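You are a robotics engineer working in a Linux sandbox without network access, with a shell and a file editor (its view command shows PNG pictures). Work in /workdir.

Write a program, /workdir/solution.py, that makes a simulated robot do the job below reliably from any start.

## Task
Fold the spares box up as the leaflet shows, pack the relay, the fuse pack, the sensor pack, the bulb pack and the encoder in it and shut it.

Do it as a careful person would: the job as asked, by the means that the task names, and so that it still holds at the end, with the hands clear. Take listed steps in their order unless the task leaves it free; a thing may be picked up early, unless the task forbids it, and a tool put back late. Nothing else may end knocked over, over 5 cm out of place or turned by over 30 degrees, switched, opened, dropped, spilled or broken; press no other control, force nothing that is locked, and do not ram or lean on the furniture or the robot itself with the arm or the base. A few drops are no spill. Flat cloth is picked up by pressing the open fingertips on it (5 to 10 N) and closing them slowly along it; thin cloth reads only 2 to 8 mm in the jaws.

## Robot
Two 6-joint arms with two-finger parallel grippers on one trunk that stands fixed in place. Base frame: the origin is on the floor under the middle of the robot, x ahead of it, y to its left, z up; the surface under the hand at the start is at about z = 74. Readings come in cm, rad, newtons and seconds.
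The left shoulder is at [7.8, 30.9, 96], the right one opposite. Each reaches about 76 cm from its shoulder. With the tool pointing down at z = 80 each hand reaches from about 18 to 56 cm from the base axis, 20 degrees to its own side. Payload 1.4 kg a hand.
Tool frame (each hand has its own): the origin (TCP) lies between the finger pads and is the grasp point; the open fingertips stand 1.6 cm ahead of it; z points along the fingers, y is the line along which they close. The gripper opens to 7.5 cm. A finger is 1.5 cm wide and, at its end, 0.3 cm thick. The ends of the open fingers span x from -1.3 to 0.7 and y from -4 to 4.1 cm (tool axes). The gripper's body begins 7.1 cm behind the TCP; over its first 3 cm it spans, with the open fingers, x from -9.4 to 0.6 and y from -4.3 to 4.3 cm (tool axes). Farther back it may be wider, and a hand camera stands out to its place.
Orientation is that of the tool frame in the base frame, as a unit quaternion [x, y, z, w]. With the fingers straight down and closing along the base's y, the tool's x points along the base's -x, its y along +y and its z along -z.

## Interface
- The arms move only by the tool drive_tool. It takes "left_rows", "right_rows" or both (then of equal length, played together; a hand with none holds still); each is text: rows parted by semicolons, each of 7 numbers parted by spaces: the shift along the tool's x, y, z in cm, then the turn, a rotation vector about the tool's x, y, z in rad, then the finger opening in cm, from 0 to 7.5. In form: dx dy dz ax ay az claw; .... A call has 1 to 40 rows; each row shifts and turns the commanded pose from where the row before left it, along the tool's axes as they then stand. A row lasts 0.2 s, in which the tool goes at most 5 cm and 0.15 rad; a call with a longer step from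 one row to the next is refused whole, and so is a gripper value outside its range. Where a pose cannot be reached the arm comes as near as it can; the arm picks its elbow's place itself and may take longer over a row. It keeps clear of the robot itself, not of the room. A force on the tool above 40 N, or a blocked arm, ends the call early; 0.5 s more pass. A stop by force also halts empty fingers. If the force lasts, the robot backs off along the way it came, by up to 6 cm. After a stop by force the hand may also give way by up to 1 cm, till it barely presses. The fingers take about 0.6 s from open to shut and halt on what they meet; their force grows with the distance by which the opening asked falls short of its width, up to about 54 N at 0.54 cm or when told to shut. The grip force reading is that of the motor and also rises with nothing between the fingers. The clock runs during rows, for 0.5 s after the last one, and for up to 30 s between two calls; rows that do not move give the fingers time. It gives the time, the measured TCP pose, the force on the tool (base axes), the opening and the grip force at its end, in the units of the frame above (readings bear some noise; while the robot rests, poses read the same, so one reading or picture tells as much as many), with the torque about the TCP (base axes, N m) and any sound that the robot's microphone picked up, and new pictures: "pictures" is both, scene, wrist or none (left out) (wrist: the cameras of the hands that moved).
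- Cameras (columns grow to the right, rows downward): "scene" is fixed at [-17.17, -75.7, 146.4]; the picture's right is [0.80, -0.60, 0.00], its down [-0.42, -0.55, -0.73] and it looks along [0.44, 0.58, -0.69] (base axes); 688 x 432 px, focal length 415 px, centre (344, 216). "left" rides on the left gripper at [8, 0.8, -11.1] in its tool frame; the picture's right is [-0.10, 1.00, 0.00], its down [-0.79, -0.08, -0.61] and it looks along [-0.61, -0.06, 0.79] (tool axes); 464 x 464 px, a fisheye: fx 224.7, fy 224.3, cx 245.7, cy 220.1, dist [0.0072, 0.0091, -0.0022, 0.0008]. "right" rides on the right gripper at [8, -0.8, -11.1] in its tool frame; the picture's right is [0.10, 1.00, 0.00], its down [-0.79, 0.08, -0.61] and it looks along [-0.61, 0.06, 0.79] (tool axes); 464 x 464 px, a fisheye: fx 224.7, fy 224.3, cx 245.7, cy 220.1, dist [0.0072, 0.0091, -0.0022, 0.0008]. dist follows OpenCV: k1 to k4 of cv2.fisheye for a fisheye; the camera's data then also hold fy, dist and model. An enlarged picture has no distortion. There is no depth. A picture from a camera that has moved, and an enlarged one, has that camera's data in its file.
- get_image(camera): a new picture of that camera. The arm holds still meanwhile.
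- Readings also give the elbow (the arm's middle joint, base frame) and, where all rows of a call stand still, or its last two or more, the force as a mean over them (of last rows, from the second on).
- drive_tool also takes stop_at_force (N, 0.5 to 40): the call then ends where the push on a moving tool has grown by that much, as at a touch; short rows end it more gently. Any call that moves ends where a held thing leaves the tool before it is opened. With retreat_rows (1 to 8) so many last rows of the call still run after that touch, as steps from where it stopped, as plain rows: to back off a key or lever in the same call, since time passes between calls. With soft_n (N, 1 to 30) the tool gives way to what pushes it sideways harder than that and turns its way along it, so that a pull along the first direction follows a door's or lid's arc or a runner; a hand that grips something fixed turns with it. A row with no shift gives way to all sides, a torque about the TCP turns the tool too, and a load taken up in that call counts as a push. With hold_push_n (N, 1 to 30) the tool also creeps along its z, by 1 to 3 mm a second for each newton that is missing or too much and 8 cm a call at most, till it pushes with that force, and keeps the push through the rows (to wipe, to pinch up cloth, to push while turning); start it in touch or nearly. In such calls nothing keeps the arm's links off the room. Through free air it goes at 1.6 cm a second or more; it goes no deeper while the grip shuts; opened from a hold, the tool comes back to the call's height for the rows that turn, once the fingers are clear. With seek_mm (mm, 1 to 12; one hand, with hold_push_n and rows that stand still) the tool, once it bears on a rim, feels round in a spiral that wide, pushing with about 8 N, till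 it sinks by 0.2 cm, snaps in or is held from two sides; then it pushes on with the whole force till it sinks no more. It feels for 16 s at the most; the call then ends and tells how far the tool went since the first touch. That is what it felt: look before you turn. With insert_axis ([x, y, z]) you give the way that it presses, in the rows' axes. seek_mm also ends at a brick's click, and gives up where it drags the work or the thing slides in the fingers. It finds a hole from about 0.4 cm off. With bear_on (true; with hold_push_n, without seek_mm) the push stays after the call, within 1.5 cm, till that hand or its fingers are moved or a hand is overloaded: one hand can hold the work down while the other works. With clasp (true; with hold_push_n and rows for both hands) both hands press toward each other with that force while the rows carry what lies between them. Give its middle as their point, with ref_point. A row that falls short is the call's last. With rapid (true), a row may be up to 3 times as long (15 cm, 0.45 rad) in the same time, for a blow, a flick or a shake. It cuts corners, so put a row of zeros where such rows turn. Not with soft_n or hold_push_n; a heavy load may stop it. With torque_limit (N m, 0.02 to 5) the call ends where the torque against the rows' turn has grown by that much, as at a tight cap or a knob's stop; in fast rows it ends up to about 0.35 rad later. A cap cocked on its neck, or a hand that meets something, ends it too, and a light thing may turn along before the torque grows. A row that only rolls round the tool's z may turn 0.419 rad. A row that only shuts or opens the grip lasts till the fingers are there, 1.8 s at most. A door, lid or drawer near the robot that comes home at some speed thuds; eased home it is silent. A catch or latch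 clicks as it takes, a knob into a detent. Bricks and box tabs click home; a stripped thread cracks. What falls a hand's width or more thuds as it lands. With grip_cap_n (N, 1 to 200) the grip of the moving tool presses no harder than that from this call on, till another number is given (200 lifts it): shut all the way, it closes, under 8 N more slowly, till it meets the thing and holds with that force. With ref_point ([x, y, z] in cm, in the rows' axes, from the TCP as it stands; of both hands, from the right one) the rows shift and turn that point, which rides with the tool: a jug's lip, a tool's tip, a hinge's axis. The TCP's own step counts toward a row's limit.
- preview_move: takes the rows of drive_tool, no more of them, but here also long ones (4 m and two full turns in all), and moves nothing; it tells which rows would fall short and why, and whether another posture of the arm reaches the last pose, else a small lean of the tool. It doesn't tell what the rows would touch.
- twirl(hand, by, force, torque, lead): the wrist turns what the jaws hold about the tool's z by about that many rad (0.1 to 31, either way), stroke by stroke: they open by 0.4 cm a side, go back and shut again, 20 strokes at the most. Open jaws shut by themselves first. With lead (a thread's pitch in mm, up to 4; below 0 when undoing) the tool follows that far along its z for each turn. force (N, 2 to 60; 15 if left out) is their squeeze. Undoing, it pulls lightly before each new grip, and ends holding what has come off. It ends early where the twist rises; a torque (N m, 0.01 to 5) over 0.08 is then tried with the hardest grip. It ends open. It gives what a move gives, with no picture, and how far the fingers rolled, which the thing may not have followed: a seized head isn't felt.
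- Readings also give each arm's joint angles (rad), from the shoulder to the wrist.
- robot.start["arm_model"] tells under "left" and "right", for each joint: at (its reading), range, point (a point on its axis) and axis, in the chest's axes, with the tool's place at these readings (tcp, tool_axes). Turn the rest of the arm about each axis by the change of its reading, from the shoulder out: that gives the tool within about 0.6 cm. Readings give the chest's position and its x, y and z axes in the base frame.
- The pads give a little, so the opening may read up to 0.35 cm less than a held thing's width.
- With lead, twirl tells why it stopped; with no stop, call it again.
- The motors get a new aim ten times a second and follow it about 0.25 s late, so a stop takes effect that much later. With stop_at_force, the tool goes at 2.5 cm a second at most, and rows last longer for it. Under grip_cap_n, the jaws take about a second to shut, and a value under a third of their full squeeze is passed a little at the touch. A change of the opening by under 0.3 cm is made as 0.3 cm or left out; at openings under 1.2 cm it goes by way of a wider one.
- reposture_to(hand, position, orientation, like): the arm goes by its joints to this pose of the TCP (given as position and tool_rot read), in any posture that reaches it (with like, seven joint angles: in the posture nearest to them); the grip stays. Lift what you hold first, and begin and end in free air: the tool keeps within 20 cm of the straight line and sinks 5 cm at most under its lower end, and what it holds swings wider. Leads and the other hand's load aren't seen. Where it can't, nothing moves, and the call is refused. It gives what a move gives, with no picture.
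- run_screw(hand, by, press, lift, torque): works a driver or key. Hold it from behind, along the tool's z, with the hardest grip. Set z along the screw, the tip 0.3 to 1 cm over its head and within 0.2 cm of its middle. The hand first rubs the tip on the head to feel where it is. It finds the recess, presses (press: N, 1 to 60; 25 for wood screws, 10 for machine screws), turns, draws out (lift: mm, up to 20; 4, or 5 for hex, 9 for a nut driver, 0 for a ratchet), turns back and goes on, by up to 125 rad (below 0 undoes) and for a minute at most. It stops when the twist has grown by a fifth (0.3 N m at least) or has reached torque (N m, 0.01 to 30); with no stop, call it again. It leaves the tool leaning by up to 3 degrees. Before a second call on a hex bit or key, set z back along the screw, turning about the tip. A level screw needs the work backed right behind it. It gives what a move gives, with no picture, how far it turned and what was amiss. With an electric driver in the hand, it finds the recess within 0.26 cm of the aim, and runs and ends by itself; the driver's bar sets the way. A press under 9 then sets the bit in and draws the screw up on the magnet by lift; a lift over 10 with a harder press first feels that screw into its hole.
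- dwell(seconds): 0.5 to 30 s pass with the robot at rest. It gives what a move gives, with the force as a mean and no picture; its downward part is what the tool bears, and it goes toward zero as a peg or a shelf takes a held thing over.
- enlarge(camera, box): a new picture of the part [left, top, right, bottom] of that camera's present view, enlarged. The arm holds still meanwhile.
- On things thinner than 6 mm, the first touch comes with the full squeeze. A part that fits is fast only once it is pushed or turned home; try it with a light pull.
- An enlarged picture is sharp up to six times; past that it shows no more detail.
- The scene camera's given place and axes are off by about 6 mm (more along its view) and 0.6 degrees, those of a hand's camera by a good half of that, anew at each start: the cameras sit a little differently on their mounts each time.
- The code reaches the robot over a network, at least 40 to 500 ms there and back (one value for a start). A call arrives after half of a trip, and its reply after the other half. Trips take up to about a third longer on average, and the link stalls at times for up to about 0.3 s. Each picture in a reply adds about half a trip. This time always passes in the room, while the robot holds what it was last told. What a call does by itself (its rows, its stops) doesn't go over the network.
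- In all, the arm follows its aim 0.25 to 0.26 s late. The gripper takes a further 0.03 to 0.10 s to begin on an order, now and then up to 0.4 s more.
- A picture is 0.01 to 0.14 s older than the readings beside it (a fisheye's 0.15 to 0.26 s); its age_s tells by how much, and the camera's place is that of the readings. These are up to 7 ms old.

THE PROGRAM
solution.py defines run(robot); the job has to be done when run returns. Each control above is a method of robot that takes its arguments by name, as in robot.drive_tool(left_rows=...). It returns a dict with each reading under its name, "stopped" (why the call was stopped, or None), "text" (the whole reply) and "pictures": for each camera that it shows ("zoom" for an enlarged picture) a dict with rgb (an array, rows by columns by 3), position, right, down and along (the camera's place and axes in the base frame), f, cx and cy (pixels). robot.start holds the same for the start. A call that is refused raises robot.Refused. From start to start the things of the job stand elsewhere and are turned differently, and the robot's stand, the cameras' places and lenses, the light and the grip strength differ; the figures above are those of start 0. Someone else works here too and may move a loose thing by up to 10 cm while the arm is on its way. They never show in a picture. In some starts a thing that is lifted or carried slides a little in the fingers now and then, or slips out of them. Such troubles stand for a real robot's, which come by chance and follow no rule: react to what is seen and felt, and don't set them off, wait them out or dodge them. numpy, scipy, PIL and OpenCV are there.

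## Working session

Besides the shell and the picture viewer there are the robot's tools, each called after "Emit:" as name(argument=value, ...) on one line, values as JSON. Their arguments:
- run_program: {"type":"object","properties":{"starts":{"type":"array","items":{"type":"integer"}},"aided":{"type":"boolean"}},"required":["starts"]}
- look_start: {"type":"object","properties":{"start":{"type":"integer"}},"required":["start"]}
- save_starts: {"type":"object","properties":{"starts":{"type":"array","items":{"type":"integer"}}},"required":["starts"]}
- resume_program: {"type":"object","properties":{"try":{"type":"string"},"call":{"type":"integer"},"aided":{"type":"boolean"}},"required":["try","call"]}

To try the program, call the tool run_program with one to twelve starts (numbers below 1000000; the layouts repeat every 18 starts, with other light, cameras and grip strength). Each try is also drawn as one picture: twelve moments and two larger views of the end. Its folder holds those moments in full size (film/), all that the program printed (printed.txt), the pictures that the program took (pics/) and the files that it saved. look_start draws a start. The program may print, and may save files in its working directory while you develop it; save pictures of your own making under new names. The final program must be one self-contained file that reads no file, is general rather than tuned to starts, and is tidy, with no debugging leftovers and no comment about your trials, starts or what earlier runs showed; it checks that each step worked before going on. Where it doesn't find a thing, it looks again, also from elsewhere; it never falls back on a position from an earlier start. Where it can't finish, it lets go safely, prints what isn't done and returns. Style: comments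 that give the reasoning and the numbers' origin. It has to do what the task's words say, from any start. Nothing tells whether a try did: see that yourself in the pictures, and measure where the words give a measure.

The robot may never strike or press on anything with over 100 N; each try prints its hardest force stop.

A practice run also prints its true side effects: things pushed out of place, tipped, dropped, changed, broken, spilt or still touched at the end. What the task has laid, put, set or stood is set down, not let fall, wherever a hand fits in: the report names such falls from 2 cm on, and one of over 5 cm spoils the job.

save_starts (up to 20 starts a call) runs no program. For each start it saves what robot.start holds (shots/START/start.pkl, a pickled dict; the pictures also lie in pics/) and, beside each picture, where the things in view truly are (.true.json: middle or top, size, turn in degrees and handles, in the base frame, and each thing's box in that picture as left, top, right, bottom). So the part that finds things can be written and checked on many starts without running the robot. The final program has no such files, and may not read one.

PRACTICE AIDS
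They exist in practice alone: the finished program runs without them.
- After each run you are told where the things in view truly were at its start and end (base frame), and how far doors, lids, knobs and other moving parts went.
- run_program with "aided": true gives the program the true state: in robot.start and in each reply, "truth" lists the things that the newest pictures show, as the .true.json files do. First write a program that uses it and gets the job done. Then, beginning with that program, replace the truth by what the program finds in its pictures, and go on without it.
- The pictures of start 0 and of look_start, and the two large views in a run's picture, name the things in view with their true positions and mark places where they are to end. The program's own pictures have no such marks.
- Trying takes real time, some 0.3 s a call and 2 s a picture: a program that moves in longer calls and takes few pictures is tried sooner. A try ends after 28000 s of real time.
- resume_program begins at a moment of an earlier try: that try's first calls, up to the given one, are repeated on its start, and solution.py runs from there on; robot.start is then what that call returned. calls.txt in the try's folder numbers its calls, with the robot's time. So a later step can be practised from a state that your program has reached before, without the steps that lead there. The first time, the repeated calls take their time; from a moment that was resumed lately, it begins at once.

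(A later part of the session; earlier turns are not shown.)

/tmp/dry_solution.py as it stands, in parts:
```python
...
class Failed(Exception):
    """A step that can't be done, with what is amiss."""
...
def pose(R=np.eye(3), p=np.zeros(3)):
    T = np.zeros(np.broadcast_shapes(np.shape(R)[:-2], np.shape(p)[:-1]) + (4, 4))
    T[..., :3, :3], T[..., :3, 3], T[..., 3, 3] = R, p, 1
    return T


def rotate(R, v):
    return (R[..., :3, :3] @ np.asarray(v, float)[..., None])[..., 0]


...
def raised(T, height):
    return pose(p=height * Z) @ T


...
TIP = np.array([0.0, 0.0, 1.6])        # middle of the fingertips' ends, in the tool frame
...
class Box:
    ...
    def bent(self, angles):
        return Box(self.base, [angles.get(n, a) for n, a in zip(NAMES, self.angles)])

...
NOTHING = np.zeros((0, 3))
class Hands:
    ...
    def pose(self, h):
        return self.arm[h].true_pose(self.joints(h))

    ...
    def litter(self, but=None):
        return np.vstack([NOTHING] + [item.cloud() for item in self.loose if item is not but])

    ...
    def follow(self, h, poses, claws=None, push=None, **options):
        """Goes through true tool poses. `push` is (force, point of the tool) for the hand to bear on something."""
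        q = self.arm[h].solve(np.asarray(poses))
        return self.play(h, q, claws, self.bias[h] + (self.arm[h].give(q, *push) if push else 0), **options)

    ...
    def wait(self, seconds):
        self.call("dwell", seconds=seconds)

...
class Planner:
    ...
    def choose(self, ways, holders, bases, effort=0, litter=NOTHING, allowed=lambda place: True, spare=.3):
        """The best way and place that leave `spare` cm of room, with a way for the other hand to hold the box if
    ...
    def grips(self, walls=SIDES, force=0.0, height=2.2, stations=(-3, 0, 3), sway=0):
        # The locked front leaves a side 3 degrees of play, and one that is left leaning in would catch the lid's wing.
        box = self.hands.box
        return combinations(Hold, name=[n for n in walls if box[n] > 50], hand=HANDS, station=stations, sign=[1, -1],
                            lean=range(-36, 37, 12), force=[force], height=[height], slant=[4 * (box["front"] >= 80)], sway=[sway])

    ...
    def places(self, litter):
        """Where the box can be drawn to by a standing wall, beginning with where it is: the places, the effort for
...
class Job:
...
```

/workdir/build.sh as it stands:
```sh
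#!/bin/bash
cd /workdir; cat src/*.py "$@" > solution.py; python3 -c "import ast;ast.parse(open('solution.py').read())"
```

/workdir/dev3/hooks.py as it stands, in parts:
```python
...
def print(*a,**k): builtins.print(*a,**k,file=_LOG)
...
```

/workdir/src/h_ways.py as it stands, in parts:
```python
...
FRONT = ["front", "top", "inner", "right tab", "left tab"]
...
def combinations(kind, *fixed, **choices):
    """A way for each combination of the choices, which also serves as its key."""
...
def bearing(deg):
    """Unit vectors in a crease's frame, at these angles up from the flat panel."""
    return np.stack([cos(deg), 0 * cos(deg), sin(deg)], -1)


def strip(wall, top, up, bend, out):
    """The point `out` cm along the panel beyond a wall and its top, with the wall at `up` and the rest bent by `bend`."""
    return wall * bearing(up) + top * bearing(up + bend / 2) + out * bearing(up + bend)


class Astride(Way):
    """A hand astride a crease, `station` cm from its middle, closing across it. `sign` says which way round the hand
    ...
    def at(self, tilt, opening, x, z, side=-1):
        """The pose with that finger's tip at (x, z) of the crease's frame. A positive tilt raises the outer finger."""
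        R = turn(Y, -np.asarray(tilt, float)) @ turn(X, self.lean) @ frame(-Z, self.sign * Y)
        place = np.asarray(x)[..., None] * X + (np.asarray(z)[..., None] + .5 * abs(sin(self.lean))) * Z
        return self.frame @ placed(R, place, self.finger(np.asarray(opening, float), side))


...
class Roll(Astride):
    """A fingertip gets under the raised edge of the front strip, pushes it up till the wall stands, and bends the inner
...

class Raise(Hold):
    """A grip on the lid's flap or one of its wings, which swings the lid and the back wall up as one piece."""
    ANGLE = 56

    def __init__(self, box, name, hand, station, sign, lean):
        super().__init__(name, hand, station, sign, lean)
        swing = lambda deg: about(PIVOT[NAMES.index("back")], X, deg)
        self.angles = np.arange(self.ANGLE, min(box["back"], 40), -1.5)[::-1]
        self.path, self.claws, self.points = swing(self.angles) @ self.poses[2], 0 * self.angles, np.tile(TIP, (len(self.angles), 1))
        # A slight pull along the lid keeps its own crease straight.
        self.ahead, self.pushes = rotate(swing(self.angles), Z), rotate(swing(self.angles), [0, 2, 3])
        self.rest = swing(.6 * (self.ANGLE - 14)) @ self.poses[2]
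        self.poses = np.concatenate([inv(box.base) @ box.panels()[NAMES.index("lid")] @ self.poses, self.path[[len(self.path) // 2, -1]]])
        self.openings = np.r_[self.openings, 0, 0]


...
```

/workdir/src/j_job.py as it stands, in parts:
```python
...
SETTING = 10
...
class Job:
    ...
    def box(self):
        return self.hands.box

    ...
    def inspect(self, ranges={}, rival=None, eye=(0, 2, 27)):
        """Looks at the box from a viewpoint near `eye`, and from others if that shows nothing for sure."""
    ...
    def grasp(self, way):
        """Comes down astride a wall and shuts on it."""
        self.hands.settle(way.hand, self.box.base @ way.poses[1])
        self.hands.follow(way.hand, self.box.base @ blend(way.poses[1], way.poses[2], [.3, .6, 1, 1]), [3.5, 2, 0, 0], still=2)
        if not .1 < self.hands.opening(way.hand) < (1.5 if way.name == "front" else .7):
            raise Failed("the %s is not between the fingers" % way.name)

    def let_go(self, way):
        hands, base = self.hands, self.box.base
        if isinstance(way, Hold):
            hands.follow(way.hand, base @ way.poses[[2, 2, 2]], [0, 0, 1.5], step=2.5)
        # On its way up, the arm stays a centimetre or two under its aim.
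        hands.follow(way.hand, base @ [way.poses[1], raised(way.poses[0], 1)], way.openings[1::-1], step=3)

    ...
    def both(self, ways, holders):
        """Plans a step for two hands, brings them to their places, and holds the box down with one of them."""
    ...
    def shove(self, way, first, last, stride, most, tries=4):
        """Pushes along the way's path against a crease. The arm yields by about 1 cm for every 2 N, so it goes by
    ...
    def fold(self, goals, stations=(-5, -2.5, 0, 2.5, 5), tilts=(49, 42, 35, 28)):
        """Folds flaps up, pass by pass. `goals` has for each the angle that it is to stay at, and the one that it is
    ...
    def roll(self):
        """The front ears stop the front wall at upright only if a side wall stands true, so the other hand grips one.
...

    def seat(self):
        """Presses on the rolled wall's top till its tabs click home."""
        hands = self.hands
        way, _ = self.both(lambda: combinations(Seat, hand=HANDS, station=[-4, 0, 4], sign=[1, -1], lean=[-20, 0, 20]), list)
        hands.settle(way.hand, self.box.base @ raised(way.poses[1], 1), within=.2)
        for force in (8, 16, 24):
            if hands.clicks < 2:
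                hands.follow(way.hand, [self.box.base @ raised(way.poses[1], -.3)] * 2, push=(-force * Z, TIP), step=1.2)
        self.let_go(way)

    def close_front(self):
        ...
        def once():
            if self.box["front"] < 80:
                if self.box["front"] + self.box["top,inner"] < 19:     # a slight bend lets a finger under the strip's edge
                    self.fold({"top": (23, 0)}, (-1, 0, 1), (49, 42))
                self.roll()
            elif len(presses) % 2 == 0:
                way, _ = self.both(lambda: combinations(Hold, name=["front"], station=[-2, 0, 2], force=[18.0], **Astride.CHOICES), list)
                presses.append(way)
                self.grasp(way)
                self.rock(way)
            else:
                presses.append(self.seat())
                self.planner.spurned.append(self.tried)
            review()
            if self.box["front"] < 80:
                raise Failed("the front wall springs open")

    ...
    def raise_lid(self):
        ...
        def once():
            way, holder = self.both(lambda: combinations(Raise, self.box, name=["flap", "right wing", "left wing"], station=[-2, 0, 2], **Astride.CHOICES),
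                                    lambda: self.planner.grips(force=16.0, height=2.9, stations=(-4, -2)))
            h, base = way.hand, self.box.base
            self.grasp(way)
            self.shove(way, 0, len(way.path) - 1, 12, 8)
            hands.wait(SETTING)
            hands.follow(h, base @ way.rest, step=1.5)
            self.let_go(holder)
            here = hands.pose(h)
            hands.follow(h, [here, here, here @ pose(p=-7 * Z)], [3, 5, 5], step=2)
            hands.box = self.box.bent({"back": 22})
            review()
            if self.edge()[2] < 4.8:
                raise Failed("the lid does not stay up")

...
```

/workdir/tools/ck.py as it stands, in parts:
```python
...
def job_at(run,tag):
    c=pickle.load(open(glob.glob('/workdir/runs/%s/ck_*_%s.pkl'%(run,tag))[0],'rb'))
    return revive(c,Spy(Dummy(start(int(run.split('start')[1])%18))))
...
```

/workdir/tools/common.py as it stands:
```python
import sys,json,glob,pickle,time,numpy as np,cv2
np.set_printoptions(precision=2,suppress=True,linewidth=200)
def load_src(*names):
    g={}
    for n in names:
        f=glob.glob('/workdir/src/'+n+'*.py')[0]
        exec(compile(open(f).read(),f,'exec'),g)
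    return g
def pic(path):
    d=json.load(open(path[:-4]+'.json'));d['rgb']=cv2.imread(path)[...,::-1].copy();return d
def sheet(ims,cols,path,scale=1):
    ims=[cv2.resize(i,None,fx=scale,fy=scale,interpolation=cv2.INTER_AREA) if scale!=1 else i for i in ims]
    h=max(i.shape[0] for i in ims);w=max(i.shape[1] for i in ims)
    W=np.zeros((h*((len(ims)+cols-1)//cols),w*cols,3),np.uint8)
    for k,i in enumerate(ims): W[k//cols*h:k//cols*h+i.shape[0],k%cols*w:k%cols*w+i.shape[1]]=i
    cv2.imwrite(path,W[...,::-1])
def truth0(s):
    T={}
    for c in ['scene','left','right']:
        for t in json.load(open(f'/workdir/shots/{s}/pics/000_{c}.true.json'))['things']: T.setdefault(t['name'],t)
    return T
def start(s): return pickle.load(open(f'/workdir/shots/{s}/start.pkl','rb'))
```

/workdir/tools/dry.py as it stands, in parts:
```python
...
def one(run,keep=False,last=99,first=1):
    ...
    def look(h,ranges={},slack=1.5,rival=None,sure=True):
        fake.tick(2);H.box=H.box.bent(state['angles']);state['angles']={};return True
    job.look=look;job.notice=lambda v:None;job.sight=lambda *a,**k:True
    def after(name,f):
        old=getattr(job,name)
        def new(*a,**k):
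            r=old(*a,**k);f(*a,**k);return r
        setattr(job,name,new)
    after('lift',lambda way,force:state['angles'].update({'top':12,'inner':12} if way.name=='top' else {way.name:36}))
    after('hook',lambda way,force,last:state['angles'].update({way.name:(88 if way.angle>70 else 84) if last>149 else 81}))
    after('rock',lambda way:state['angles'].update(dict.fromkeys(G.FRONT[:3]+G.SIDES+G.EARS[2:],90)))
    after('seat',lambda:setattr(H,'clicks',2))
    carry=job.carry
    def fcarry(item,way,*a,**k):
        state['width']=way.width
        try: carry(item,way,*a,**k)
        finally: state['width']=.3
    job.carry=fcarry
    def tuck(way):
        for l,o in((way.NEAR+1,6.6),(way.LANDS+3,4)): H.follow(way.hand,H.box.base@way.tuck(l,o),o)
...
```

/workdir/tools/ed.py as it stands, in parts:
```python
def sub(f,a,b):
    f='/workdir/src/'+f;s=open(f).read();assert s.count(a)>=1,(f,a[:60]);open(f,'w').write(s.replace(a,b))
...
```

```bash
cd /workdir; cp src_054/h_ways.py src/h_ways.py; cd tools; cat > /tmp/e.py <<'E'
from ed import *
sub('h_ways.py','''class Raise(Hold):''','''class Hoist(Astride):
    """A grip on the inner wall, which pulls the front wall upright and the strip beyond it straight again."""
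    STEEP = 36                         # bent farther, a strip gives a push too little lever: it folds, and the wall stays down
    ignores, sweeps = FRONT, [{"front": up, "top": 0, "inner": 0} for up in (60, 90)]

    def __init__(self, box, hand, station, sign, lean):
        super().__init__("front", hand, station, sign, lean)
        self.angles = up = np.arange(90, box["front"] - 1, -3)[::-1]
        held = lambda up, slope: self.at(slope - 90, 0, *strip(Roll.WALL, Roll.TOP, up, slope - up, 2.4).T[::2])
        self.path = held(up, np.linspace(box["front,top,inner"], 88, len(up)))
        self.claws, self.points, self.ahead = 0 * up, np.tile(TIP, (len(up), 1)), rotate(self.frame, bearing(up + 90))
        self.pushes, self.rest = np.linspace(1, 3, len(up))[:, None] * self.ahead, held(50, 80)
        entry = self.path[0] @ pose(p=-4 * Z)
        self.poses = np.array([raised(entry, 3), entry, *self.path[[0, len(up) // 2, -1]], self.rest @ pose(p=-7 * Z)])
        self.openings = np.array([5, 5, 0, 0, 0, 5])


class Raise(Hold):''')
sub('j_job.py','''    def seat(self):''','''    def swing(self, way, holder):
        """Swings a wall up by a grip on a panel beyond it, lets its crease set, and lets go where it comes to rest."""
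        hands, h = self.hands, way.hand
        self.grasp(way)
        self.tell(way, "gripped")  # dbg
        self.shove(way, 0, len(way.path) - 1, 12, 8)
        hands.wait(SETTING)
        self.tell(way, "swung")  # dbg
        hands.follow(h, self.box.base @ way.rest, step=1.5)
        self.let_go(holder)
        here = hands.pose(h)
        hands.follow(h, [here, here, here @ pose(p=-7 * Z)], [3, 5, 5], step=2)

    def hoist(self):
        way, holder = self.both(lambda: combinations(Hoist, self.box, station=[-2, 0, 2], **Astride.CHOICES),
                                lambda: self.planner.grips(force=18.0, sway=11))
        self.hands.follow(holder.hand, self.box.base @ holder.poses[3], push=(-holder.force * Z, TIP), step=1.2)
        self.swing(way, holder)

    def seat(self):''')
sub('j_job.py','''            if self.box["front"] < 80:
                if self.box["front"] + self.box["top,inner"] < 19:     # a slight bend lets a finger under the strip's edge
                    self.fold({"top": (23, 0)}, (-1, 0, 1), (49, 42))
                self.roll()
''','''            if self.box["front,top,inner"] < 19:           # a slight bend lets a finger under the strip's edge
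                self.fold({"top": (23, 0)}, (-1, 0, 1), (49, 42))
            if self.box["front"] < 25 and self.box["top,inner"] > Hoist.STEEP:
                self.hoist()
                self.inspect({"front": (0, 72), "top,inner": (0, 66)}, eye=(0, -8, 26))
                if self.box["front"] < 25:
                    raise Failed("the front wall does not stay up")
            if self.box["front"] < 80:
                self.roll()
''')
sub('j_job.py','''            way, holder = self.both(lambda: combinations(Raise, self.box, name=["flap", "right wing", "left wing"], station=[-2, 0, 2], **Astride.CHOICES),
                                    lambda: self.planner.grips(force=16.0, height=2.9, stations=(-4, -2)))
            h, base = way.hand, self.box.base
            self.grasp(way)
            self.shove(way, 0, len(way.path) - 1, 12, 8)
            hands.wait(SETTING)
            hands.follow(h, base @ way.rest, step=1.5)
            self.let_go(holder)
            here = hands.pose(h)
            hands.follow(h, [here, here, here @ pose(p=-7 * Z)], [3, 5, 5], step=2)
''','''            self.swing(*self.both(lambda: combinations(Raise, self.box, name=["flap", "right wing", "left wing"], station=[-2, 0, 2], **Astride.CHOICES),
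                                  lambda: self.planner.grips(force=16.0, height=2.9, stations=(-4, -2))))
''')
E
PYTHONPATH=. python /tmp/e.py; cd ..; ./build.sh dev3/hooks4.py; cat tools/ck.py
```

```text
# loads a checkpoint of a real run as a job that can plan
import sys,pickle,glob,os,builtins
from common import *
os.makedirs('/tmp/ck',exist_ok=True);os.chdir('/tmp/ck')
G=load_src(*'abcdefghijk');exec(open('/workdir/dev3/hooks.py').read(),G);G['print']=builtins.print
globals().update({k:v for k,v in G.items() if not k.startswith('__') and k not in('start','run','look','save')})
class Dummy:
    def __init__(s,st): s.start=st;s.Refused=Exception
def job_at(run,tag):
    c=pickle.load(open(glob.glob('/workdir/runs/%s/ck_*_%s.pkl'%(run,tag))[0],'rb'))
    return revive(c,Spy(Dummy(start(int(run.split('start')[1])%18))))
def survey_views(run):
    job=job_at(run,'s1');arms=job.hands.arm;n=int(glob.glob('/workdir/runs/%s/ck_*_s1.pkl'%run)[0].split('_')[-2]);V=[]
    st=start(int(run.split('start')[1])%18);b=[arms[h].balls(arms[h].joints(st[h+'_joint angles']),OPEN) for h in HANDS]
    for f in sorted(glob.glob('/workdir/runs/%s/pics/*.png'%run))[3:]:
        k=int(os.path.basename(f)[:3]);cam=f.split('_')[-1][:-4];p=pic(f)
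        if k>n: break
        if k==1: V.append(View(p,camera_pose(p),np.vstack([x[0] for x in b]),np.concatenate([x[1] for x in b])+2))
        elif cam!='scene' and k>4:
            a=arms[cam];cal=a.cal;a.cal=0*cal;q=a.solve(camera_pose(p)@inv(a.mount));a.cal=cal
            c,r=a.balls(q,OPEN);V.append(View(p,a.camera(q),c,r+.5))
    return job,V
```

```bash
cd /workdir/tools; export OMP_NUM_THREADS=1 OPENBLAS_NUM_THREADS=1; cat > /tmp/h.py <<'E'
from ck import *
import time
for run in ('054_start24','053_start15','054_start30'):
  for t in (20,27,42,50):
    job=job_at(run,'s3');H=job.hands;P=job.planner
    H.box=H.box.bent({'top':t,'inner':t})
    t0=time.process_time()
    ways=combinations(Hoist,H.box,station=[-2,0,2],**Astride.CHOICES);hold=P.grips(force=18.,sway=11)
    here=P.choose(ways,hold,H.box.base[None],litter=H.litter())
    bases,effort,grip=P.places(NOTHING)
    there=P.choose(ways,hold,bases,effort,NOTHING,lambda p:not p or grip(p),.7)
    print(run,2*t,here and (here.way.key,here.holder.key[1:6],round(here.cost,1)),there and (there.way.key,there.holder.key[1:6],round(there.cost,1),bases[there.place][:2,3]),'%.0fs'%(time.process_time()-t0),flush=True)
E
PYTHONPATH=.:$PYTHONPATH timeout 300 python /tmp/h.py
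```

```text
054_start24 40 None (('Hoist', -2, 'left', 1, 0), ('right side', 'right', 3, 1, -12), np.float64(3.1), array([ 38., -10.])) 9s
054_start24 54 (('Hoist', 0, 'left', 1, 15), ('right side', 'right', 3, -1, 0), np.float64(2.4)) (('Hoist', -2, 'left', 1, 0), ('right side', 'right', 3, 1, -12), np.float64(2.9), array([ 38., -10.])) 7s
054_start24 84 (('Hoist', 0, 'left', 1, 0), ('right side', 'right', 0, -1, -24), np.float64(2.3)) (('Hoist', 0, 'left', 1, 0), ('right side', 'right', 3, 1, -12), np.float64(2.3), array([ 37.31, -10.  ])) 9s
054_start24 100 (('Hoist', 2, 'left', 1, 0), ('right side', 'right', 0, -1, -24), np.float64(2.5)) (('Hoist', 2, 'left', 1, 0), ('right side', 'right', 3, 1, -12), np.float64(2.5), array([ 37.31, -10.  ])) 9s
053_start15 40 (('Hoist', 0, 'left', 1, -15), ('left side', 'right', 3, -1, 12), np.float64(2.5)) (('Hoist', 2, 'left', 1, -15), ('left side', 'right', 3, -1, 12), np.float64(2.8), array([ 33.5, -17.5])) 3s
053_start15 54 (('Hoist', 2, 'left', 1, -15), ('left side', 'right', 3, -1, 12), np.float64(2.4)) (('Hoist', 2, 'left', 1, -15), ('left side', 'right', 3, -1, 12), np.float64(2.4), array([ 33.87, -15.56])) 3s
053_start15 84 (('Hoist', 2, 'left', 1, -15), ('left side', 'right', 3, -1, 12), np.float64(2.4)) (('Hoist', 2, 'left', 1, -15), ('left side', 'right', 3, -1, 12), np.float64(2.4), array([ 33.87, -15.56])) 4s
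053_start15 100 (('Hoist', 2, 'left', 1, -15), ('left side', 'right', 3, -1, 12), np.float64(2.4)) (('Hoist', 2, 'left', 1, -15), ('left side', 'right', 3, -1, 12), np.float64(2.4), array([ 33.87, -15.56])) 4s
054_start30 40 (('Hoist', -2, 'left', 1, 0), ('left side', 'right', 3, -1, 24), np.float64(2.8)) (('Hoist', -2, 'left', 1, 0), ('left side', 'right', 3, -1, 36), np.float64(3.3), array([35.03, -9.91])) 5s
054_start30 54 (('Hoist', 0, 'left', 1, 0), ('left side', 'right', 3, -1, 36), np.float64(3.3)) (('Hoist', 0, 'left', 1, 0), ('left side', 'right', 3, -1, 36), np.float64(3.3), array([35.03, -9.91])) 5s
054_start30 84 (('Hoist', 2, 'left', 1, 0), ('left side', 'right', 3, -1, 24), np.float64(2.7)) (('Hoist', 2, 'left', 1, 0), ('left side', 'right', 3, -1, 36), np.float64(3.2), array([35.03, -9.91])) 6s
054_start30 100 (('Hoist', -2, 'left', 1, 0), ('left side', 'right', 3, -1, 36), np.float64(3.5)) (('Hoist', -2, 'left', 1, 0), ('left side', 'right', 3, -1, 36), np.float64(4.1), array([36.5, -7.5])) 6s
```

Emit:
resume_program(try="054_start24", call=277, aided=true)

```text
start 24: the program ran to its end; ended at 1121 s after 160 calls; force stops 0; side effects: none; picture: runs/056_start24/film.png
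truly, at the start (base frame, cm): spares box middle [41.3, -9.2, 74.1], turned -175.0 degrees; relay middle [25.2, 11.2, 75.1], turned -124.0 degrees; spares box inside top [41.3, -9.4, 74.3], turned -175.0 degrees; fuse pack middle [32.4, 21.8, 74.9], turned -107.0 degrees; sensor pack middle [41.8, 17.6, 75.1], turned -118.0 degrees; bulb pack middle [64.5, 19.7, 75.0], turned 35.0 degrees; encoder middle [33.7, 14.4, 75.2], turned -2.0 degrees; spares box right side middle [29.3, -10.2, 74.1], turned to 0.0 degrees (shut 90.0, open 0.0); spares box right front ear middle [28.4, 0.5, 74.1], turned to -0.0 degrees (shut 90.0, open 0.0); spares box right back ear middle [30.2, -20.7, 74.1], turned to 0.0 degrees (shut 90.0, open 0.0); processor fan middle [30.1, 31.0, 74.7], turned -90.0 degrees; processor middle [41.1, 28.2, 76.0], turned -90.0 degrees; spares box inner wall middle [40.0, 6.7, 74.1], turned to 0.0 degrees (shut 90.0, open 0.0); spares box front wall middle [40.4, 1.3, 74.1], turned to -0.0 degrees (shut 90.0, open 0.0); spares box wall top middle [40.2, 4.1, 74.1], turned to -0.0 degrees (shut 90.0, open 0.0); spares box back wall middle [42.2, -19.8, 74.1], turned to -0.0 degrees (shut 90.0, open 0.0)
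truly, at the end (base frame, cm): spares box middle [37.9, -9.6, 74.2], turned -167.0 degrees; relay middle [52.0, 18.8, 75.1], turned 90.0 degrees; spares box inside top [37.9, -9.8, 74.3], turned -167.0 degrees; sensor pack middle [41.8, 17.6, 75.1], turned -118.0 degrees; bulb pack middle [64.5, 19.7, 75.0], turned 35.0 degrees; encoder middle [53.5, 11.1, 75.2], turned 104.0 degrees; heat sink middle [30.1, 42.0, 75.5], turned -90.0 degrees; red memory module middle [40.4, 39.2, 76.4], turned -90.0 degrees; red memory module middle [44.4, 39.2, 76.4], turned -90.0 degrees; yellow power module middle [48.4, 39.2, 76.6], turned 0.0 degrees; processor middle [41.1, 28.2, 76.0], turned -90.0 degrees; blue graphics card middle [52.4, 39.2, 77.7], turned 180.0 degrees; parts holder middle [46.6, 36.0, 75.3], turned -90.0 degrees; spares box right lid wing middle [31.9, -32.6, 74.2], turned to 0.2 degrees (shut 90.0, open 0.0); coin cell middle [47.1, 28.2, 76.0], turned -90.0 degrees; test plate middle [41.6, 62.5, 75.5], turned -90.0 degrees
truly, parts that move: spares box right side turns from 90 (shut) to 0 (open) degrees: 0 at the start, 0 to 91 on the way, 89.6 at the end; spares box right front ear turns from 90 (shut) to 0 (open) degrees: -0 at the start, -0 to 92.5 on the way, 89.6 at the end; spares box right back ear turns from 90 (shut) to 0 (open) degrees: 0 at the start, 0 to 94.6 on the way, 93.5 at the end; spares box inner wall turns from 90 (shut) to 0 (open) degrees: 0 at the start, 0 to 109.5 on the way, 95.7 at the end; spares box front wall turns from 90 (shut) to 0 (open) degrees: -0 at the start, -0.2 to 90.7 on the way, 89.4 at the end; spares box wall top turns from 90 (shut) to 0 (open) degrees: -0 at the start, -0 to 97.4 on the way, 83.4 at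 the end; spares box back wall turns from 90 (shut) to 0 (open) degrees: -0 at the start, -0.2 to 0.5 on the way, 0.1 at the end; spares box left back ear turns from 90 (shut) to 0 (open) degrees: 89.4 at the start, 88.4 to 89.4 on the way, 88.4 at the end
ALL DONE 2
```

```bash
cd /workdir; cut -c1-250 runs/056_start24/log.txt
```

```text
restored /workdir/runs/054_start24/ck_277_s3.pkl 0.000
===== raising the front wall and locking it over the ears
  plan: here None there 3.8 ('Fold', 'top', 0, 49, 'right', 1, -15)
draw ('Hold', 'right side', 'right', 3, -1, 0, 0.0, 2.2, np.int64(0), 0) [ 42.5 -15. ] -145
  look[280 773s] r ok d [ 0.01 -0.16  0.01] -0.0 at [37.2 -9.9] -146 true (37.7, -9.8, 74.2, -146.0, 0) Rside=75/74 Rfe=88/88 Rbe=95/95 Lside=84/83 Lfe=88/88 Lbe=90/89 cpu0.4
  look[291 788s] r ok d [-0.15  0.1  -0.03] -0.6 at [ 42.5 -15.1] -146 true (42.8, -14.9, 74.1, -145.0, 0) Rside=78/80 Rfe=89/88 Rbe=95/94 Lside=85/83 Lfe=88/88 Lbe=89/89 cpu0.4
('Fold', 'top', 0, 49, 'right', 1, -15) None cost 2.8
  look[293 794s] r ok d [ 0.05 -0.09 -0.06] 0.7 at [ 42.4 -15.1] -145 true (42.8, -14.9, 74.1, -145.0, 0) Rside=80/80 Rfe=88/88 Rbe=95/94 Lside=85/83 Lfe=87/88 Lbe=90/89 cpu0.4
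     edge 6.90: in [-0.69  0.81 -0.13] out [ 5.92  0.85 -0.33] tilt -1.7 op 6.61 g12 F [ 2  0 29]
   [300] STOP stopped in row 15 (right hand): the held thing left the tool; the commanded pose is now the measured one ([1.7, -0.3, 1.3], [2.5, 0.5, 28.6]) [0.7, -0.3, -0.1] [0.1, -0.1, 2.1]
     bent: in [-0.37  0.76 -0.22] out [3.06 0.69 3.36] tilt 46.1 op 4.96 g0 F [-4  4 26]
  look[305 833s] r ok d [0.19 0.59 0.06] -0.4 at [ 42.6 -15.7] -145 true (43.1, -15.5, 74.2, -145.0, 0) top=10/15 inner=8/0 Rside=81/80 Rfe=88/88 Rbe=95/94 Lside=86/83 Lfe=87/88 Lbe=90/89 cpu0.8
('Fold', 'top', 1, 49, 'right', 1, 0) None cost 1.7
  look[308 838s] r ok d [ 0.09  0.18 -0.01] -0.3 at [ 42.6 -15.9] -146 true (43.1, -15.5, 74.2, -145.0, 0) top=10/15 inner=9/0 Rside=81/80 Rfe=87/88 Rbe=95/94 Lside=86/83 Lfe=87/88? Lbe=90/89 cpu0.4
     edge 6.90: in [-1.58 -0.35 -0.2 ] out [ 5.2  -0.38 -0.28] tilt -0.6 op 6.78 g8 F [-2  1 26]
     bent: in [-1.8  -1.33  0.02] out [ 1.59 -0.76  3.05] tilt 42.0 op 4.58 g0 F [-11  -1  29]
  look[319 873s] r ok d [-1.21  0.56  0.06] -2.4 at [ 43.9 -15.6] -148 true (44.4, -15.5, 74.2, -148.0, 0) top=11/16 inner=8/1 Rside=81/80 Rfe=87/88 Rbe=95/94 Lside=85/83 Lfe=87/88? Lbe=90/89 cpu0.9
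   FAILED the top does not stay up
  look[324 883s] r ok d [0.06 0.16 0.02] -0.3 at [ 44.  -15.8] -148 true (44.4, -15.5, 74.2, -148.0, 0) top=10/16 inner=8/1 Rside=80/80 Rfe=87/88 Rbe=95/94 Lside=85/83 Lfe=86/82 Lbe=90/89 cpu0.8
('Fold', 'top', 0, 49, 'right', 1, -15) None cost 3.2
  look[326 888s] r ok d [-0.02 -0.12 -0.05] 0.3 at [ 43.9 -15.7] -148 true (44.4, -15.5, 74.2, -148.0, 0) top=10/16 inner=8/1 Rside=81/80 Rfe=87/88 Rbe=95/94 Lside=85/83 Lfe=86/82 Lbe=90/89 cpu0.3
     edge 6.90: in [-1.68  1.13 -0.31] out [ 5.1   1.13 -0.48] tilt -1.4 op 6.78 g15 F [-1  3 27]
     bent: in [-0.6   0.88 -0.15] out [2.71 0.8  3.24] tilt 45.5 op 4.74 g4 F [-2  1 25]
  look[337 924s] r ok d [ 0.43  1.22 -0.  ] -0.3 at [ 44.2 -17. ] -148 true (44.7, -16.7, 74.2, -148.0, 0) top=20/29 inner=15/2 Rside=80/80 Rfe=87/88 Rbe=96/94 Lside=85/83 Lfe=86/82 Lbe=91/89 cpu0.9
  plan: here None there 4.7 ('Roll', 0, -50, 'left', 1, 0)
carry encoder ('Carry', 'left', 0, 0, 3) [33.3  14.01] -> [54. 10.]
   seen off by [0.29 0.27] 0 at [33.6 14.3] 0 true (33.7, 14.4, 75.2, -2.0, 0, '')
   width 3.70 tip [ 0.55 -0.05 -0.04]
   put off by [-0.8  -0.68] at [53.3 10.8] -90 true (53.5, 11.1, 75.2, 104.0, 0, '')
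draw ('Hold', 'right side', 'right', -3, 1, 0, 0.0, 2.2, np.int64(0), 0) [38.  -7.5] -166
  look[357 976s] r ok d [ 0.   -0.06  0.03] 0.0 at [ 44.2 -16.9] -148 true (44.7, -16.7, 74.2, -148.0, 0) top=20/29 inner=15/2 Rside=81/80 Rfe=87/88 Rbe=96/94 Lside=85/83 Lfe=84/82 Lbe=90/89? cpu0.3
  look[367 992s] r ok d [ 0.14  0.07 -0.  ] -0.1 at [38.  -7.6] -166 true (38.6, -7.5, 74.2, -166.0, 0) top=20/29 inner=15/2 Rside=82/80 Rfe=87/88 Rbe=96/94 Lside=85/83 Lfe=83/82 Lbe=89/89? cpu0.5
('Roll', 2, -50, 'left', 1, 0) ('Hold', 'right side', 'right', 3, 1, -36, 18.0, 2.2, np.int64(0), 11) cost 3.2
straighten ('Hold', 'right side', 'right', -3, 1, 0, 0.0, 2.2, np.int64(0), 0)
('Roll', 2, -50, 'left', 1, 0) ('Hold', 'right side', 'right', 3, 1, -36, 18.0, 2.2, np.int64(0), 11) cost 3.2
  look[377 1010s] r ok d [0.56 0.03 0.05] -0.0 at [37.5 -7.8] -166 true (37.8, -7.6, 74.2, -166.0, 0) top=19/29 inner=14/2 Rside=82/80 Rfe=87/88 Rbe=96/94 Lside=84/83? Lfe=83/82 Lbe=89/89? cpu0.3
  look[381 1017s] l ok d [ 0.96  0.   -0.07] -0.4 at [36.5 -8. ] -166 true (37.1, -7.6, 74.1, -166.0, 0) top=18/29 inner=13/2 Rside=85/91 Rfe=87/88 Rbe=96/94 Lside=85/83? Lfe=83/82 Lbe=89/89 cpu0.4
     swayed: in [0.81 0.04 1.97] out [1.02 0.04 1.93] tilt -9.6 op 0.22 g60 F [ 3 -1 16]
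     under: in [8.32 0.47 1.01] out [8.32 0.47 1.01] tilt -51.3 op 0.00 g46 F [-2  2  3]
     up: in [1.33 0.75 7.46] out [5.73 0.76 2.16] tilt -50.3 op 6.89 g0 F [-2  4 -2]
     righted: in [0.01 0.05 2.14] out [0.21 0.06 2.14] tilt -0.5 op 0.20 g60 F [-2 -2 16]
     up: in [-1.32  0.69  7.48] out [2.18 0.67 3.55] tilt -48.3 op 5.26 g0 F [ 1  3 -2]
    goal 56 at 53 lag 0.0 off [0.66 0.17 0.17] fw 0.1 op 4.3 g1
    goal 74 at 74 lag 0.1 off [0.53 0.34 0.2 ] fw 0.2 op 3.5 g1
    goal 95 at 92 lag 0.2 off [0.53 0.02 0.16] fw 0.4 op 3.1 g2
    goal 113 at 113 lag -0.2 off [ 0.36 -0.07 -0.14] fw 0.2 op 2.8 g1
    goal 135 at 128 lag 0.3 off [0.18 0.09 0.4 ] fw 0.6 op 3.1 g1
   [396] STOP stopped in row 2 (left hand): the held thing left the tool; the commanded pose is now the measured one ([-6.8, 7.0, 9.7], [-1.0, 0.0, 17.2]) [1.5, -0.3, 1.0] [0.9, -0.5, 1.0]
    goal 150 at 138 lag 0.4 off [0.14 0.07 0.73] fw 1.1 op 2.5 g3
   [399] STOP stopped in row 1 (left hand): the held thing left the tool; the commanded pose is now the measured one ([-2.2, 1.1, 10.7], [0.2, 0.3, 18.3]) [1.2, -0.3, 1.8] [0.7, 0.5, 0.4]
    goal 159 at 150 lag 0.3 off [0.04 0.01 0.78] fw 1.5 op 2.1 g4
   [402] STOP stopped in row 1 (left hand): the held thing left the tool; the commanded pose is now the measured one ([-6.7, 6.0, 11.1], [0.5, -1.9, 17.8]) [-0.3, -0.6, 1.4] [0.2, 0.0, -0.8]
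    goal 162 at 156 lag 0.2 off [ 0.04 -0.02  0.63] fw 1.7 op 1.9 g3
     squeeze -8 1.6 0 200: in [-1.31  0.31  3.03] out [-0.1   0.3   2.86] tilt -8.1 op 1.22 g41 F [ 2  3 10]
     squeeze 0 1.6 0 200: in [-1.32  0.25  2.96] out [-0.12  0.25  2.92] tilt -2.1 op 1.21 g40 F [-5 10  8]
     squeeze 0 0.5 20 10: in [-1.43  0.16  1.12] out [0.13 0.16 1.1 ] tilt -0.7 op 1.56 g15 F [ 0  4 24]
     squeeze 0 0.5 20 6: in [-1.74  0.02 -0.2 ] out [ 0.04  0.02 -0.22] tilt -0.9 op 1.78 g7 F [ 1  1 19]
     squeeze 0 0.5 14 40: in [-1.57  0.05 -0.2 ] out [-0.03  0.05 -0.22] tilt -0.8 op 1.54 g32 F [ 2  3 14]
     squeeze 8 0.5 14 40: in [-1.65 -0.02 -0.22] out [-0.05 -0.02 -0.07] tilt 5.4 op 1.61 g35 F [-6 14 14]
     squeeze 0 0.8 0 20: in [-1.18 -0.06  0.09] out [-0.26 -0.06  0.08] tilt -0.3 op 0.92 g10 F [ 4 -3  2]
  look[420 1083s] l ok d [-0.24  0.11  0.1 ] -0.1 at [36.8 -8. ] -167 true (37.1, -7.9, 74.1, -167.0, 0) front=89/90 top=90/78 inner=90/101 Rside=91/90 Rfe=90/90 Rbe=96/94 Lside=90/89 Lfe=90/90 Lbe=89/89 cpu2.8
('Hold', 'front', 2, 18.0, 'left', 1, 0) None cost 0.7
     squeeze -8 1.6 0 200: in [-2.39  0.13  2.14] out [-1.55  0.12  1.99] tilt -10.3 op 0.86 g60 F [ 4 -3  2]
     squeeze 0 1.6 0 200: in [-2.65 -0.06  2.11] out [-1.79 -0.07  2.05] tilt -4.1 op 0.86 g60 F [-5  5  1]
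   [428] heard: click, click
     squeeze 0 0.5 20 10: in [-2.74 -0.31  0.34] out [-1.8  -0.32  0.29] tilt -3.4 op 0.94 g11 F [ 0  0 17]
     squeeze 0 0.8 0 20: in [-2.77 -0.33  0.54] out [-1.86 -0.34  0.49] tilt -3.6 op 0.91 g17 F [-2  0 -1]
  look[433 1109s] l ok d [-0.26  2.18 -0.1 ] -0.9 at [ 37.6 -10.1] -167 true (37.9, -9.6, 74.2, -167.0, 0) front=90/89 top=90/83 inner=90/96 Rside=90/90 Rfe=90/90 Rbe=96/94 Lside=90/89 Lfe=90/90 Lbe=89/88 cpu2.7
CK 433 s4 1109s
   cpu 37
ALL DONE
END 1121s
```

```bash
cd /workdir; cat > dev3/force.py <<'E'
_fold=Job.fold
def fold(s,goals,*a):
    k=int(s.hands.robot.start['right_position'][0]*100)%3
    if 'top' in goals and k: goals={'top':(40,105) if k==1 else (60,140)};print('FORCED',goals)
    return _fold(s,goals,*a)
Job.fold=fold
E
cd tools; export OMP_NUM_THREADS=1 OPENBLAS_NUM_THREADS=1; sed -e "s/{'top':12,'inner':12}/{'top':24,'inner':24}/" -e "s/    after('seat'/    after('hoist',lambda:state['angles'].update({'front':50,'top':15,'inner':15}))\n    after('seat'/" dry.py > dry2.py; timeout 280 python dry2.py 054_start24 054_start30; grep -vE "look\[|goal |^\s+\[" /tmp/dry/054_start24/log.txt | sed -n '/raising the front/,/CK s4/p' | cut -c1-200
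```

```text
054_start24 ok t=1366 maxcpu 23 draws 8 carries 7 rakes 0 fails 0 room 0
054_start30 ok t=1223 maxcpu 10 draws 6 carries 5 rakes 0 fails 0 room 0
===== raising the front wall and locking it over the ears
  plan: here None there 5.1 ('Fold', 'top', 1, 49, 'left', 1, -15)
carry relay ('Carry', 'left', 0, 0, 3) [25.31 11.3 ] -> [26. 24.]
   seen off by [0. 0.] -0 at [25.3 11.3] 52 true None
   width 2.80 tip [ 0.3  -0.    0.45]
   put off by [-0. -0.] at [26. 24.] -90 true None
draw ('Hold', 'left side', 'right', 0, -1, 0, 0.0, 2.2, np.int64(0), 0) [ 33.5 -10. ] 152
('Fold', 'top', 1, 49, 'left', 1, -15) None cost 3.3
('Hoist', 2, 'left', 1, 0) ('Hold', 'left side', 'right', 3, -1, 24, 18.0, 2.2, np.int64(0), 11) cost 2.8
('Roll', -2, -50, 'left', 1, -30) ('Hold', 'left side', 'right', 3, -1, 36, 18.0, 2.2, np.int64(0), 11) cost 4.4
straighten ('Hold', 'right side', 'left', -3, -1, 12, 0.0, 2.2, np.int64(0), 0)
straighten ('Hold', 'left side', 'right', 3, -1, 0, 0.0, 2.2, np.int64(0), 0)
('Roll', -2, -50, 'left', 1, -30) ('Hold', 'left side', 'right', 3, -1, 36, 18.0, 2.2, np.int64(0), 11) cost 4.2
('Hold', 'front', 2, 18.0, 'left', 1, 0) None cost 1.0
('Seat', 'left', 4, -1, 0) None cost 1.1
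CK s4 738s
```

```bash
cd /workdir; sed -i 's/(40,105) if k==1 else (60,140)/(38,100) if k==1 else (50,135)/' dev3/force.py; ./build.sh dev3/hooks.py dev3/force.py; rm -rf src_057; cp -r src src_057
```

```text
(no output)
```

Emit:
run_program(starts=[51,42,36,20,26,29,31,32,40,59,48,63], aided=true)

```text
start 51: the program ran to its end; ended at 1956 s after 823 calls; force stops 2, the hardest at 40 N; side effects: none; picture: runs/057_start51/film.png
truly, at the start (base frame, cm): spares box middle [30.9, -26.5, 74.1], turned 154.0 degrees; relay middle [18.0, -9.4, 75.1], turned -74.0 degrees; spares box inside top [30.8, -26.7, 74.3], turned 154.0 degrees; fuse pack middle [32.8, -2.8, 74.9], turned -31.0 degrees; sensor pack middle [42.1, 0.5, 75.1], turned 68.0 degrees; bulb pack middle [20.8, 6.1, 75.0], turned -78.0 degrees; encoder middle [32.0, 4.5, 75.2], turned -89.0 degrees; spares box right front ear middle [24.8, -11.6, 74.1], turned to -0.0 degrees (shut 90.0, open 0.0); spares box back wall middle [26.2, -36.0, 74.1], turned to -0.0 degrees (shut 90.0, open 0.0); processor middle [36.1, 13.2, 76.0], turned -90.0 degrees; spares box left back ear middle [37.1, -41.3, 74.1], turned to 0.0 degrees (shut 90.0, open 0.0); spares box left side middle [41.7, -31.9, 74.1], turned to 0.0 degrees (shut 90.0, open 0.0); processor fan middle [25.1, 16.0, 74.7], turned -90.0 degrees; spares box inner wall middle [37.9, -12.2, 74.1], turned to -0.0 degrees (shut 90.0, open 0.0); coin cell middle [42.1, 13.2, 76.0], turned -90.0 degrees; spares box wall top middle [36.7, -14.6, 74.1], turned to -0.0 degrees (shut 90.0, open 0.0)
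truly, at the end (base frame, cm): spares box middle [36.0, -17.3, 74.1], turned -174.0 degrees; relay middle [40.7, -21.3, 75.4], turned -86.0 degrees; spares box inside top [36.0, -17.4, 74.3], turned -174.0 degrees; fuse pack middle [30.4, -14.5, 75.2], turned 96.0 degrees; sensor pack middle [34.7, -14.3, 75.4], turned 93.0 degrees; bulb pack middle [36.2, -22.2, 75.3], turned 96.0 degrees; encoder middle [40.7, -13.0, 75.5], turned 167.0 degrees; test plate middle [36.6, 47.5, 75.5], turned -90.0 degrees; heat sink middle [25.1, 27.0, 75.5], turned -90.0 degrees; red memory module middle [35.4, 24.2, 76.4], turned -90.0 degrees; red memory module middle [39.4, 24.2, 76.4], turned -90.0 degrees; yellow power module middle [43.4, 24.2, 76.6], turned 0.0 degrees; blue graphics card middle [47.4, 24.2, 77.7], turned 180.0 degrees; spares box right back ear middle [29.9, -25.8, 76.6], turned to 89.5 degrees (shut 90.0, open 0.0); spares box back wall middle [36.9, -25.5, 76.6], turned to 87.3 degrees (shut 90.0, open 0.0); parts holder middle [41.6, 21.0, 75.3], turned -90.0 degrees
truly, parts that move: spares box right front ear turns from 90 (shut) to 0 (open) degrees: -0 at the start, -7.4 to 164.2 on the way, 89.6 at the end; spares box back wall turns from 90 (shut) to 0 (open) degrees: -0 at the start, -1.5 to 90.5 on the way, 87.3 at the end; spares box left back ear turns from 90 (shut) to 0 (open) degrees: 0 at the start, -13.2 to 151.8 on the way, 87.8 at the end; spares box left side turns from 90 (shut) to 0 (open) degrees: 0 at the start, 0 to 140.9 on the way, 89.5 at the end; spares box inner wall turns from 90 (shut) to 0 (open) degrees: -0 at the start, -0 to 112 on the way, 95.6 at the end; spares box wall top turns from 90 (shut) to 0 (open) degrees: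 -0 at the start, -0.1 to 98.7 on the way, 83.5 at the end; spares box lid turns from 90 (shut) to 0 (open) degrees: -0 at the start, -0.6 to 91.9 on the way, 91.5 at the end; spares box left lid wing turns from 90 (shut) to 0 (open) degrees: 0 at the start, 0 to 152.7 on the way, 91 at the end
ALL DONE 2

start 42: the program ran to its end; ended at 1490 s after 679 calls; force stops 1, the hardest at 40 N; side effects: none; picture: runs/057_start42/film.png
truly, at the start (base frame, cm): spares box middle [41.3, -9.2, 74.1], turned -175.0 degrees; relay middle [25.2, 11.3, 75.1], turned -124.0 degrees; spares box inside top [41.4, -9.4, 74.3], turned -175.0 degrees; fuse pack middle [32.4, 21.8, 74.9], turned -107.0 degrees; sensor pack middle [41.8, 17.6, 75.1], turned -118.0 degrees; bulb pack middle [64.5, 19.7, 75.0], turned 35.0 degrees; encoder middle [33.7, 14.4, 75.2], turned -2.0 degrees; spares box right side middle [29.3, -10.2, 74.1], turned to 0.0 degrees (shut 90.0, open 0.0); processor fan middle [30.1, 31.0, 74.7], turned -90.0 degrees; processor middle [41.1, 28.2, 76.0], turned -90.0 degrees; spares box right front ear middle [28.4, 0.5, 74.1], turned to -0.0 degrees (shut 90.0, open 0.0); spares box front wall middle [40.4, 1.3, 74.1], turned to -0.0 degrees (shut 90.0, open 0.0); spares box right back ear middle [30.2, -20.7, 74.1], turned to 0.0 degrees (shut 90.0, open 0.0); coin cell middle [47.1, 28.2, 76.0], turned -90.0 degrees; spares box wall top middle [40.2, 4.1, 74.1], turned to -0.0 degrees (shut 90.0, open 0.0); red memory module middle [40.4, 39.2, 76.4], turned -90.0 degrees
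truly, at the end (base frame, cm): spares box middle [35.7, -10.2, 74.1], turned -174.0 degrees; relay middle [31.5, -15.4, 75.4], turned 97.0 degrees; spares box inside top [35.7, -10.3, 74.3], turned -174.0 degrees; fuse pack middle [35.2, -6.7, 75.2], turned -83.0 degrees; sensor pack middle [30.6, -8.5, 75.4], turned 96.0 degrees; bulb pack middle [36.1, -13.9, 75.3], turned -83.0 degrees; encoder middle [40.2, -5.5, 75.5], turned -25.0 degrees; heat sink middle [30.1, 42.0, 75.5], turned -90.0 degrees; red memory module middle [40.4, 39.2, 76.4], turned -90.0 degrees; red memory module middle [44.4, 39.2, 76.4], turned -90.0 degrees; processor fan middle [30.1, 31.0, 74.7], turned -90.0 degrees; yellow power module middle [48.4, 39.2, 76.6], turned 0.0 degrees; processor middle [41.1, 28.2, 76.0], turned -90.0 degrees; blue graphics card middle [52.4, 39.2, 77.7], turned -180.0 degrees; parts holder middle [46.6, 36.0, 75.3], turned -90.0 degrees; coin cell middle [47.1, 28.2, 76.0], turned -90.0 degrees
truly, parts that move: spares box right side turns from 90 (shut) to 0 (open) degrees: 0 at the start, 0 to 135.4 on the way, 89.6 at the end; spares box right front ear turns from 90 (shut) to 0 (open) degrees: -0 at the start, -2.1 to 146.1 on the way, 89.6 at the end; spares box front wall turns from 90 (shut) to 0 (open) degrees: -0 at the start, -0.8 to 90.7 on the way, 89.5 at the end; spares box right back ear turns from 90 (shut) to 0 (open) degrees: 0 at the start, -2.1 to 155 on the way, 89.4 at the end; spares box wall top turns from 90 (shut) to 0 (open) degrees: -0 at the start, -0 to 98.7 on the way, 81.7 at the end; spares box back wall turns from 90 (shut) to 0 (open) degrees: -0 at the start, -0.9 to 90.5 on the way, 87.3 at the end; spares box inner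 wall turns from 90 (shut) to 0 (open) degrees: 0 at the start, 0 to 105 on the way, 97.3 at the end; spares box left side turns from 90 (shut) to 0 (open) degrees: 0 at the start, 0 to 135.4 on the way, 89.1 at the end
ALL DONE 2

start 36: the program ran to its end; ended at 1867 s after 860 calls; force stops 3, the hardest at 40 N; side effects: none; picture: runs/057_start36/film.png
truly, at the start (base frame, cm): spares box middle [30.9, -22.0, 74.1], turned 152.0 degrees; relay middle [21.5, 12.7, 75.1], turned -153.0 degrees; spares box inside top [30.8, -22.2, 74.3], turned 152.0 degrees; fuse pack middle [32.7, 5.1, 74.9], turned -112.0 degrees; sensor pack middle [61.0, 5.4, 75.1], turned 59.0 degrees; bulb pack middle [43.4, 2.6, 75.0], turned -113.0 degrees; encoder middle [25.8, 3.2, 75.2], turned -147.0 degrees; test plate middle [36.6, 52.5, 75.5], turned -90.0 degrees; red memory module middle [35.4, 29.2, 76.4], turned -90.0 degrees; red memory module middle [39.4, 29.2, 76.4], turned -90.0 degrees; heat sink middle [25.1, 32.0, 75.5], turned -90.0 degrees; yellow power module middle [43.4, 29.2, 76.6], turned 0.0 degrees; blue graphics card middle [47.4, 29.2, 77.7], turned 180.0 degrees; spares box right side middle [20.3, -16.3, 74.1], turned to 0.0 degrees (shut 90.0, open 0.0); spares box front wall middle [35.9, -12.7, 74.1], turned to -0.0 degrees (shut 90.0, open 0.0); spares box right front ear middle [25.4, -6.9, 74.1], turned to -0.0 degrees (shut 90.0, open 0.0)
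truly, at the end (base frame, cm): spares box middle [35.5, -21.1, 74.1], turned 179.0 degrees; relay middle [34.9, -26.4, 75.4], turned 89.0 degrees; spares box inside top [35.5, -21.3, 74.3], turned 179.0 degrees; fuse pack middle [30.0, -17.2, 75.2], turned 88.0 degrees; sensor pack middle [40.2, -25.0, 75.4], turned 90.0 degrees; bulb pack middle [35.1, -17.4, 75.3], turned -90.0 degrees; encoder middle [40.1, -17.3, 75.5], turned -73.0 degrees; red memory module middle [35.4, 29.2, 76.4], turned -90.0 degrees; heat sink middle [25.1, 32.0, 75.5], turned -90.0 degrees; red memory module middle [39.4, 29.2, 76.4], turned -90.0 degrees; test plate middle [36.6, 52.5, 75.5], turned -90.0 degrees; yellow power module middle [43.4, 29.2, 76.6], turned 0.0 degrees; parts holder middle [41.6, 26.0, 75.3], turned -90.0 degrees; processor fan middle [25.1, 21.0, 74.7], turned -90.0 degrees; spares box right back ear middle [28.4, -28.7, 76.6], turned to 92.5 degrees (shut 90.0, open 0.0); spares box back wall middle [35.3, -29.3, 76.6], turned to 87.7 degrees (shut 90.0, open 0.0)
truly, parts that move: spares box right side turns from 90 (shut) to 0 (open) degrees: 0 at the start, 0 to 141.5 on the way, 89.7 at the end; spares box front wall turns from 90 (shut) to 0 (open) degrees: -0 at the start, -0.2 to 90.7 on the way, 89.4 at the end; spares box right front ear turns from 90 (shut) to 0 (open) degrees: -0 at the start, -14.5 to 153.7 on the way, 89.6 at the end; spares box wall top turns from 90 (shut) to 0 (open) degrees: -0 at the start, -0 to 98.4 on the way, 83 at the end; spares box inner wall turns from 90 (shut) to 0 (open) degrees: -0 at the start, -0 to 109.5 on the way, 96.1 at the end; spares box back wall turns from 90 (shut) to 0 (open) degrees: -0 at the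 start, -1.1 to 90.6 on the way, 87.7 at the end; spares box right back ear turns from 90 (shut) to 0 (open) degrees: 0 at the start, -14.5 to 158.4 on the way, 92.5 at the end; spares box lid turns from 90 (shut) to 0 (open) degrees: -0 at the start, -1 to 92 on the way, 92 at the end
ALL DONE 2

start 20: the program ran to its end; ended at 2084 s after 933 calls; force stops 0; side effects: none; picture: runs/057_start20/film.png
truly, at the start (base frame, cm): spares box middle [48.9, -5.0, 74.1], turned -155.0 degrees; relay middle [61.0, 15.3, 75.1], turned -69.0 degrees; spares box inside top [49.0, -5.1, 74.3], turned -155.0 degrees; fuse pack middle [47.3, 19.6, 74.9], turned 100.0 degrees; sensor pack middle [38.9, 18.8, 75.1], turned 166.0 degrees; bulb pack middle [55.1, 25.4, 75.0], turned -80.0 degrees; encoder middle [74.9, 15.0, 75.2], turned -122.0 degrees; spares box right front ear middle [33.5, -0.2, 74.1], turned to -0.0 degrees (shut 90.0, open 0.0); spares box right side middle [37.9, -10.0, 74.1], turned to 0.0 degrees (shut 90.0, open 0.0); spares box inner wall middle [42.3, 9.6, 74.1], turned to 0.0 degrees (shut 90.0, open 0.0); spares box wall top middle [43.4, 7.1, 74.1], turned to -0.0 degrees (shut 90.0, open 0.0); spares box front wall middle [44.5, 4.6, 74.1], turned to -0.0 degrees (shut 90.0, open 0.0); processor fan middle [45.1, 36.0, 74.7], turned -90.0 degrees; spares box right back ear middle [42.3, -19.6, 74.1], turned to 0.0 degrees (shut 90.0, open 0.0); spares box left front ear middle [55.4, 9.8, 74.1], turned to -0.0 degrees (shut 90.0, open 0.0); processor middle [56.1, 33.2, 76.0], turned -90.0 degrees
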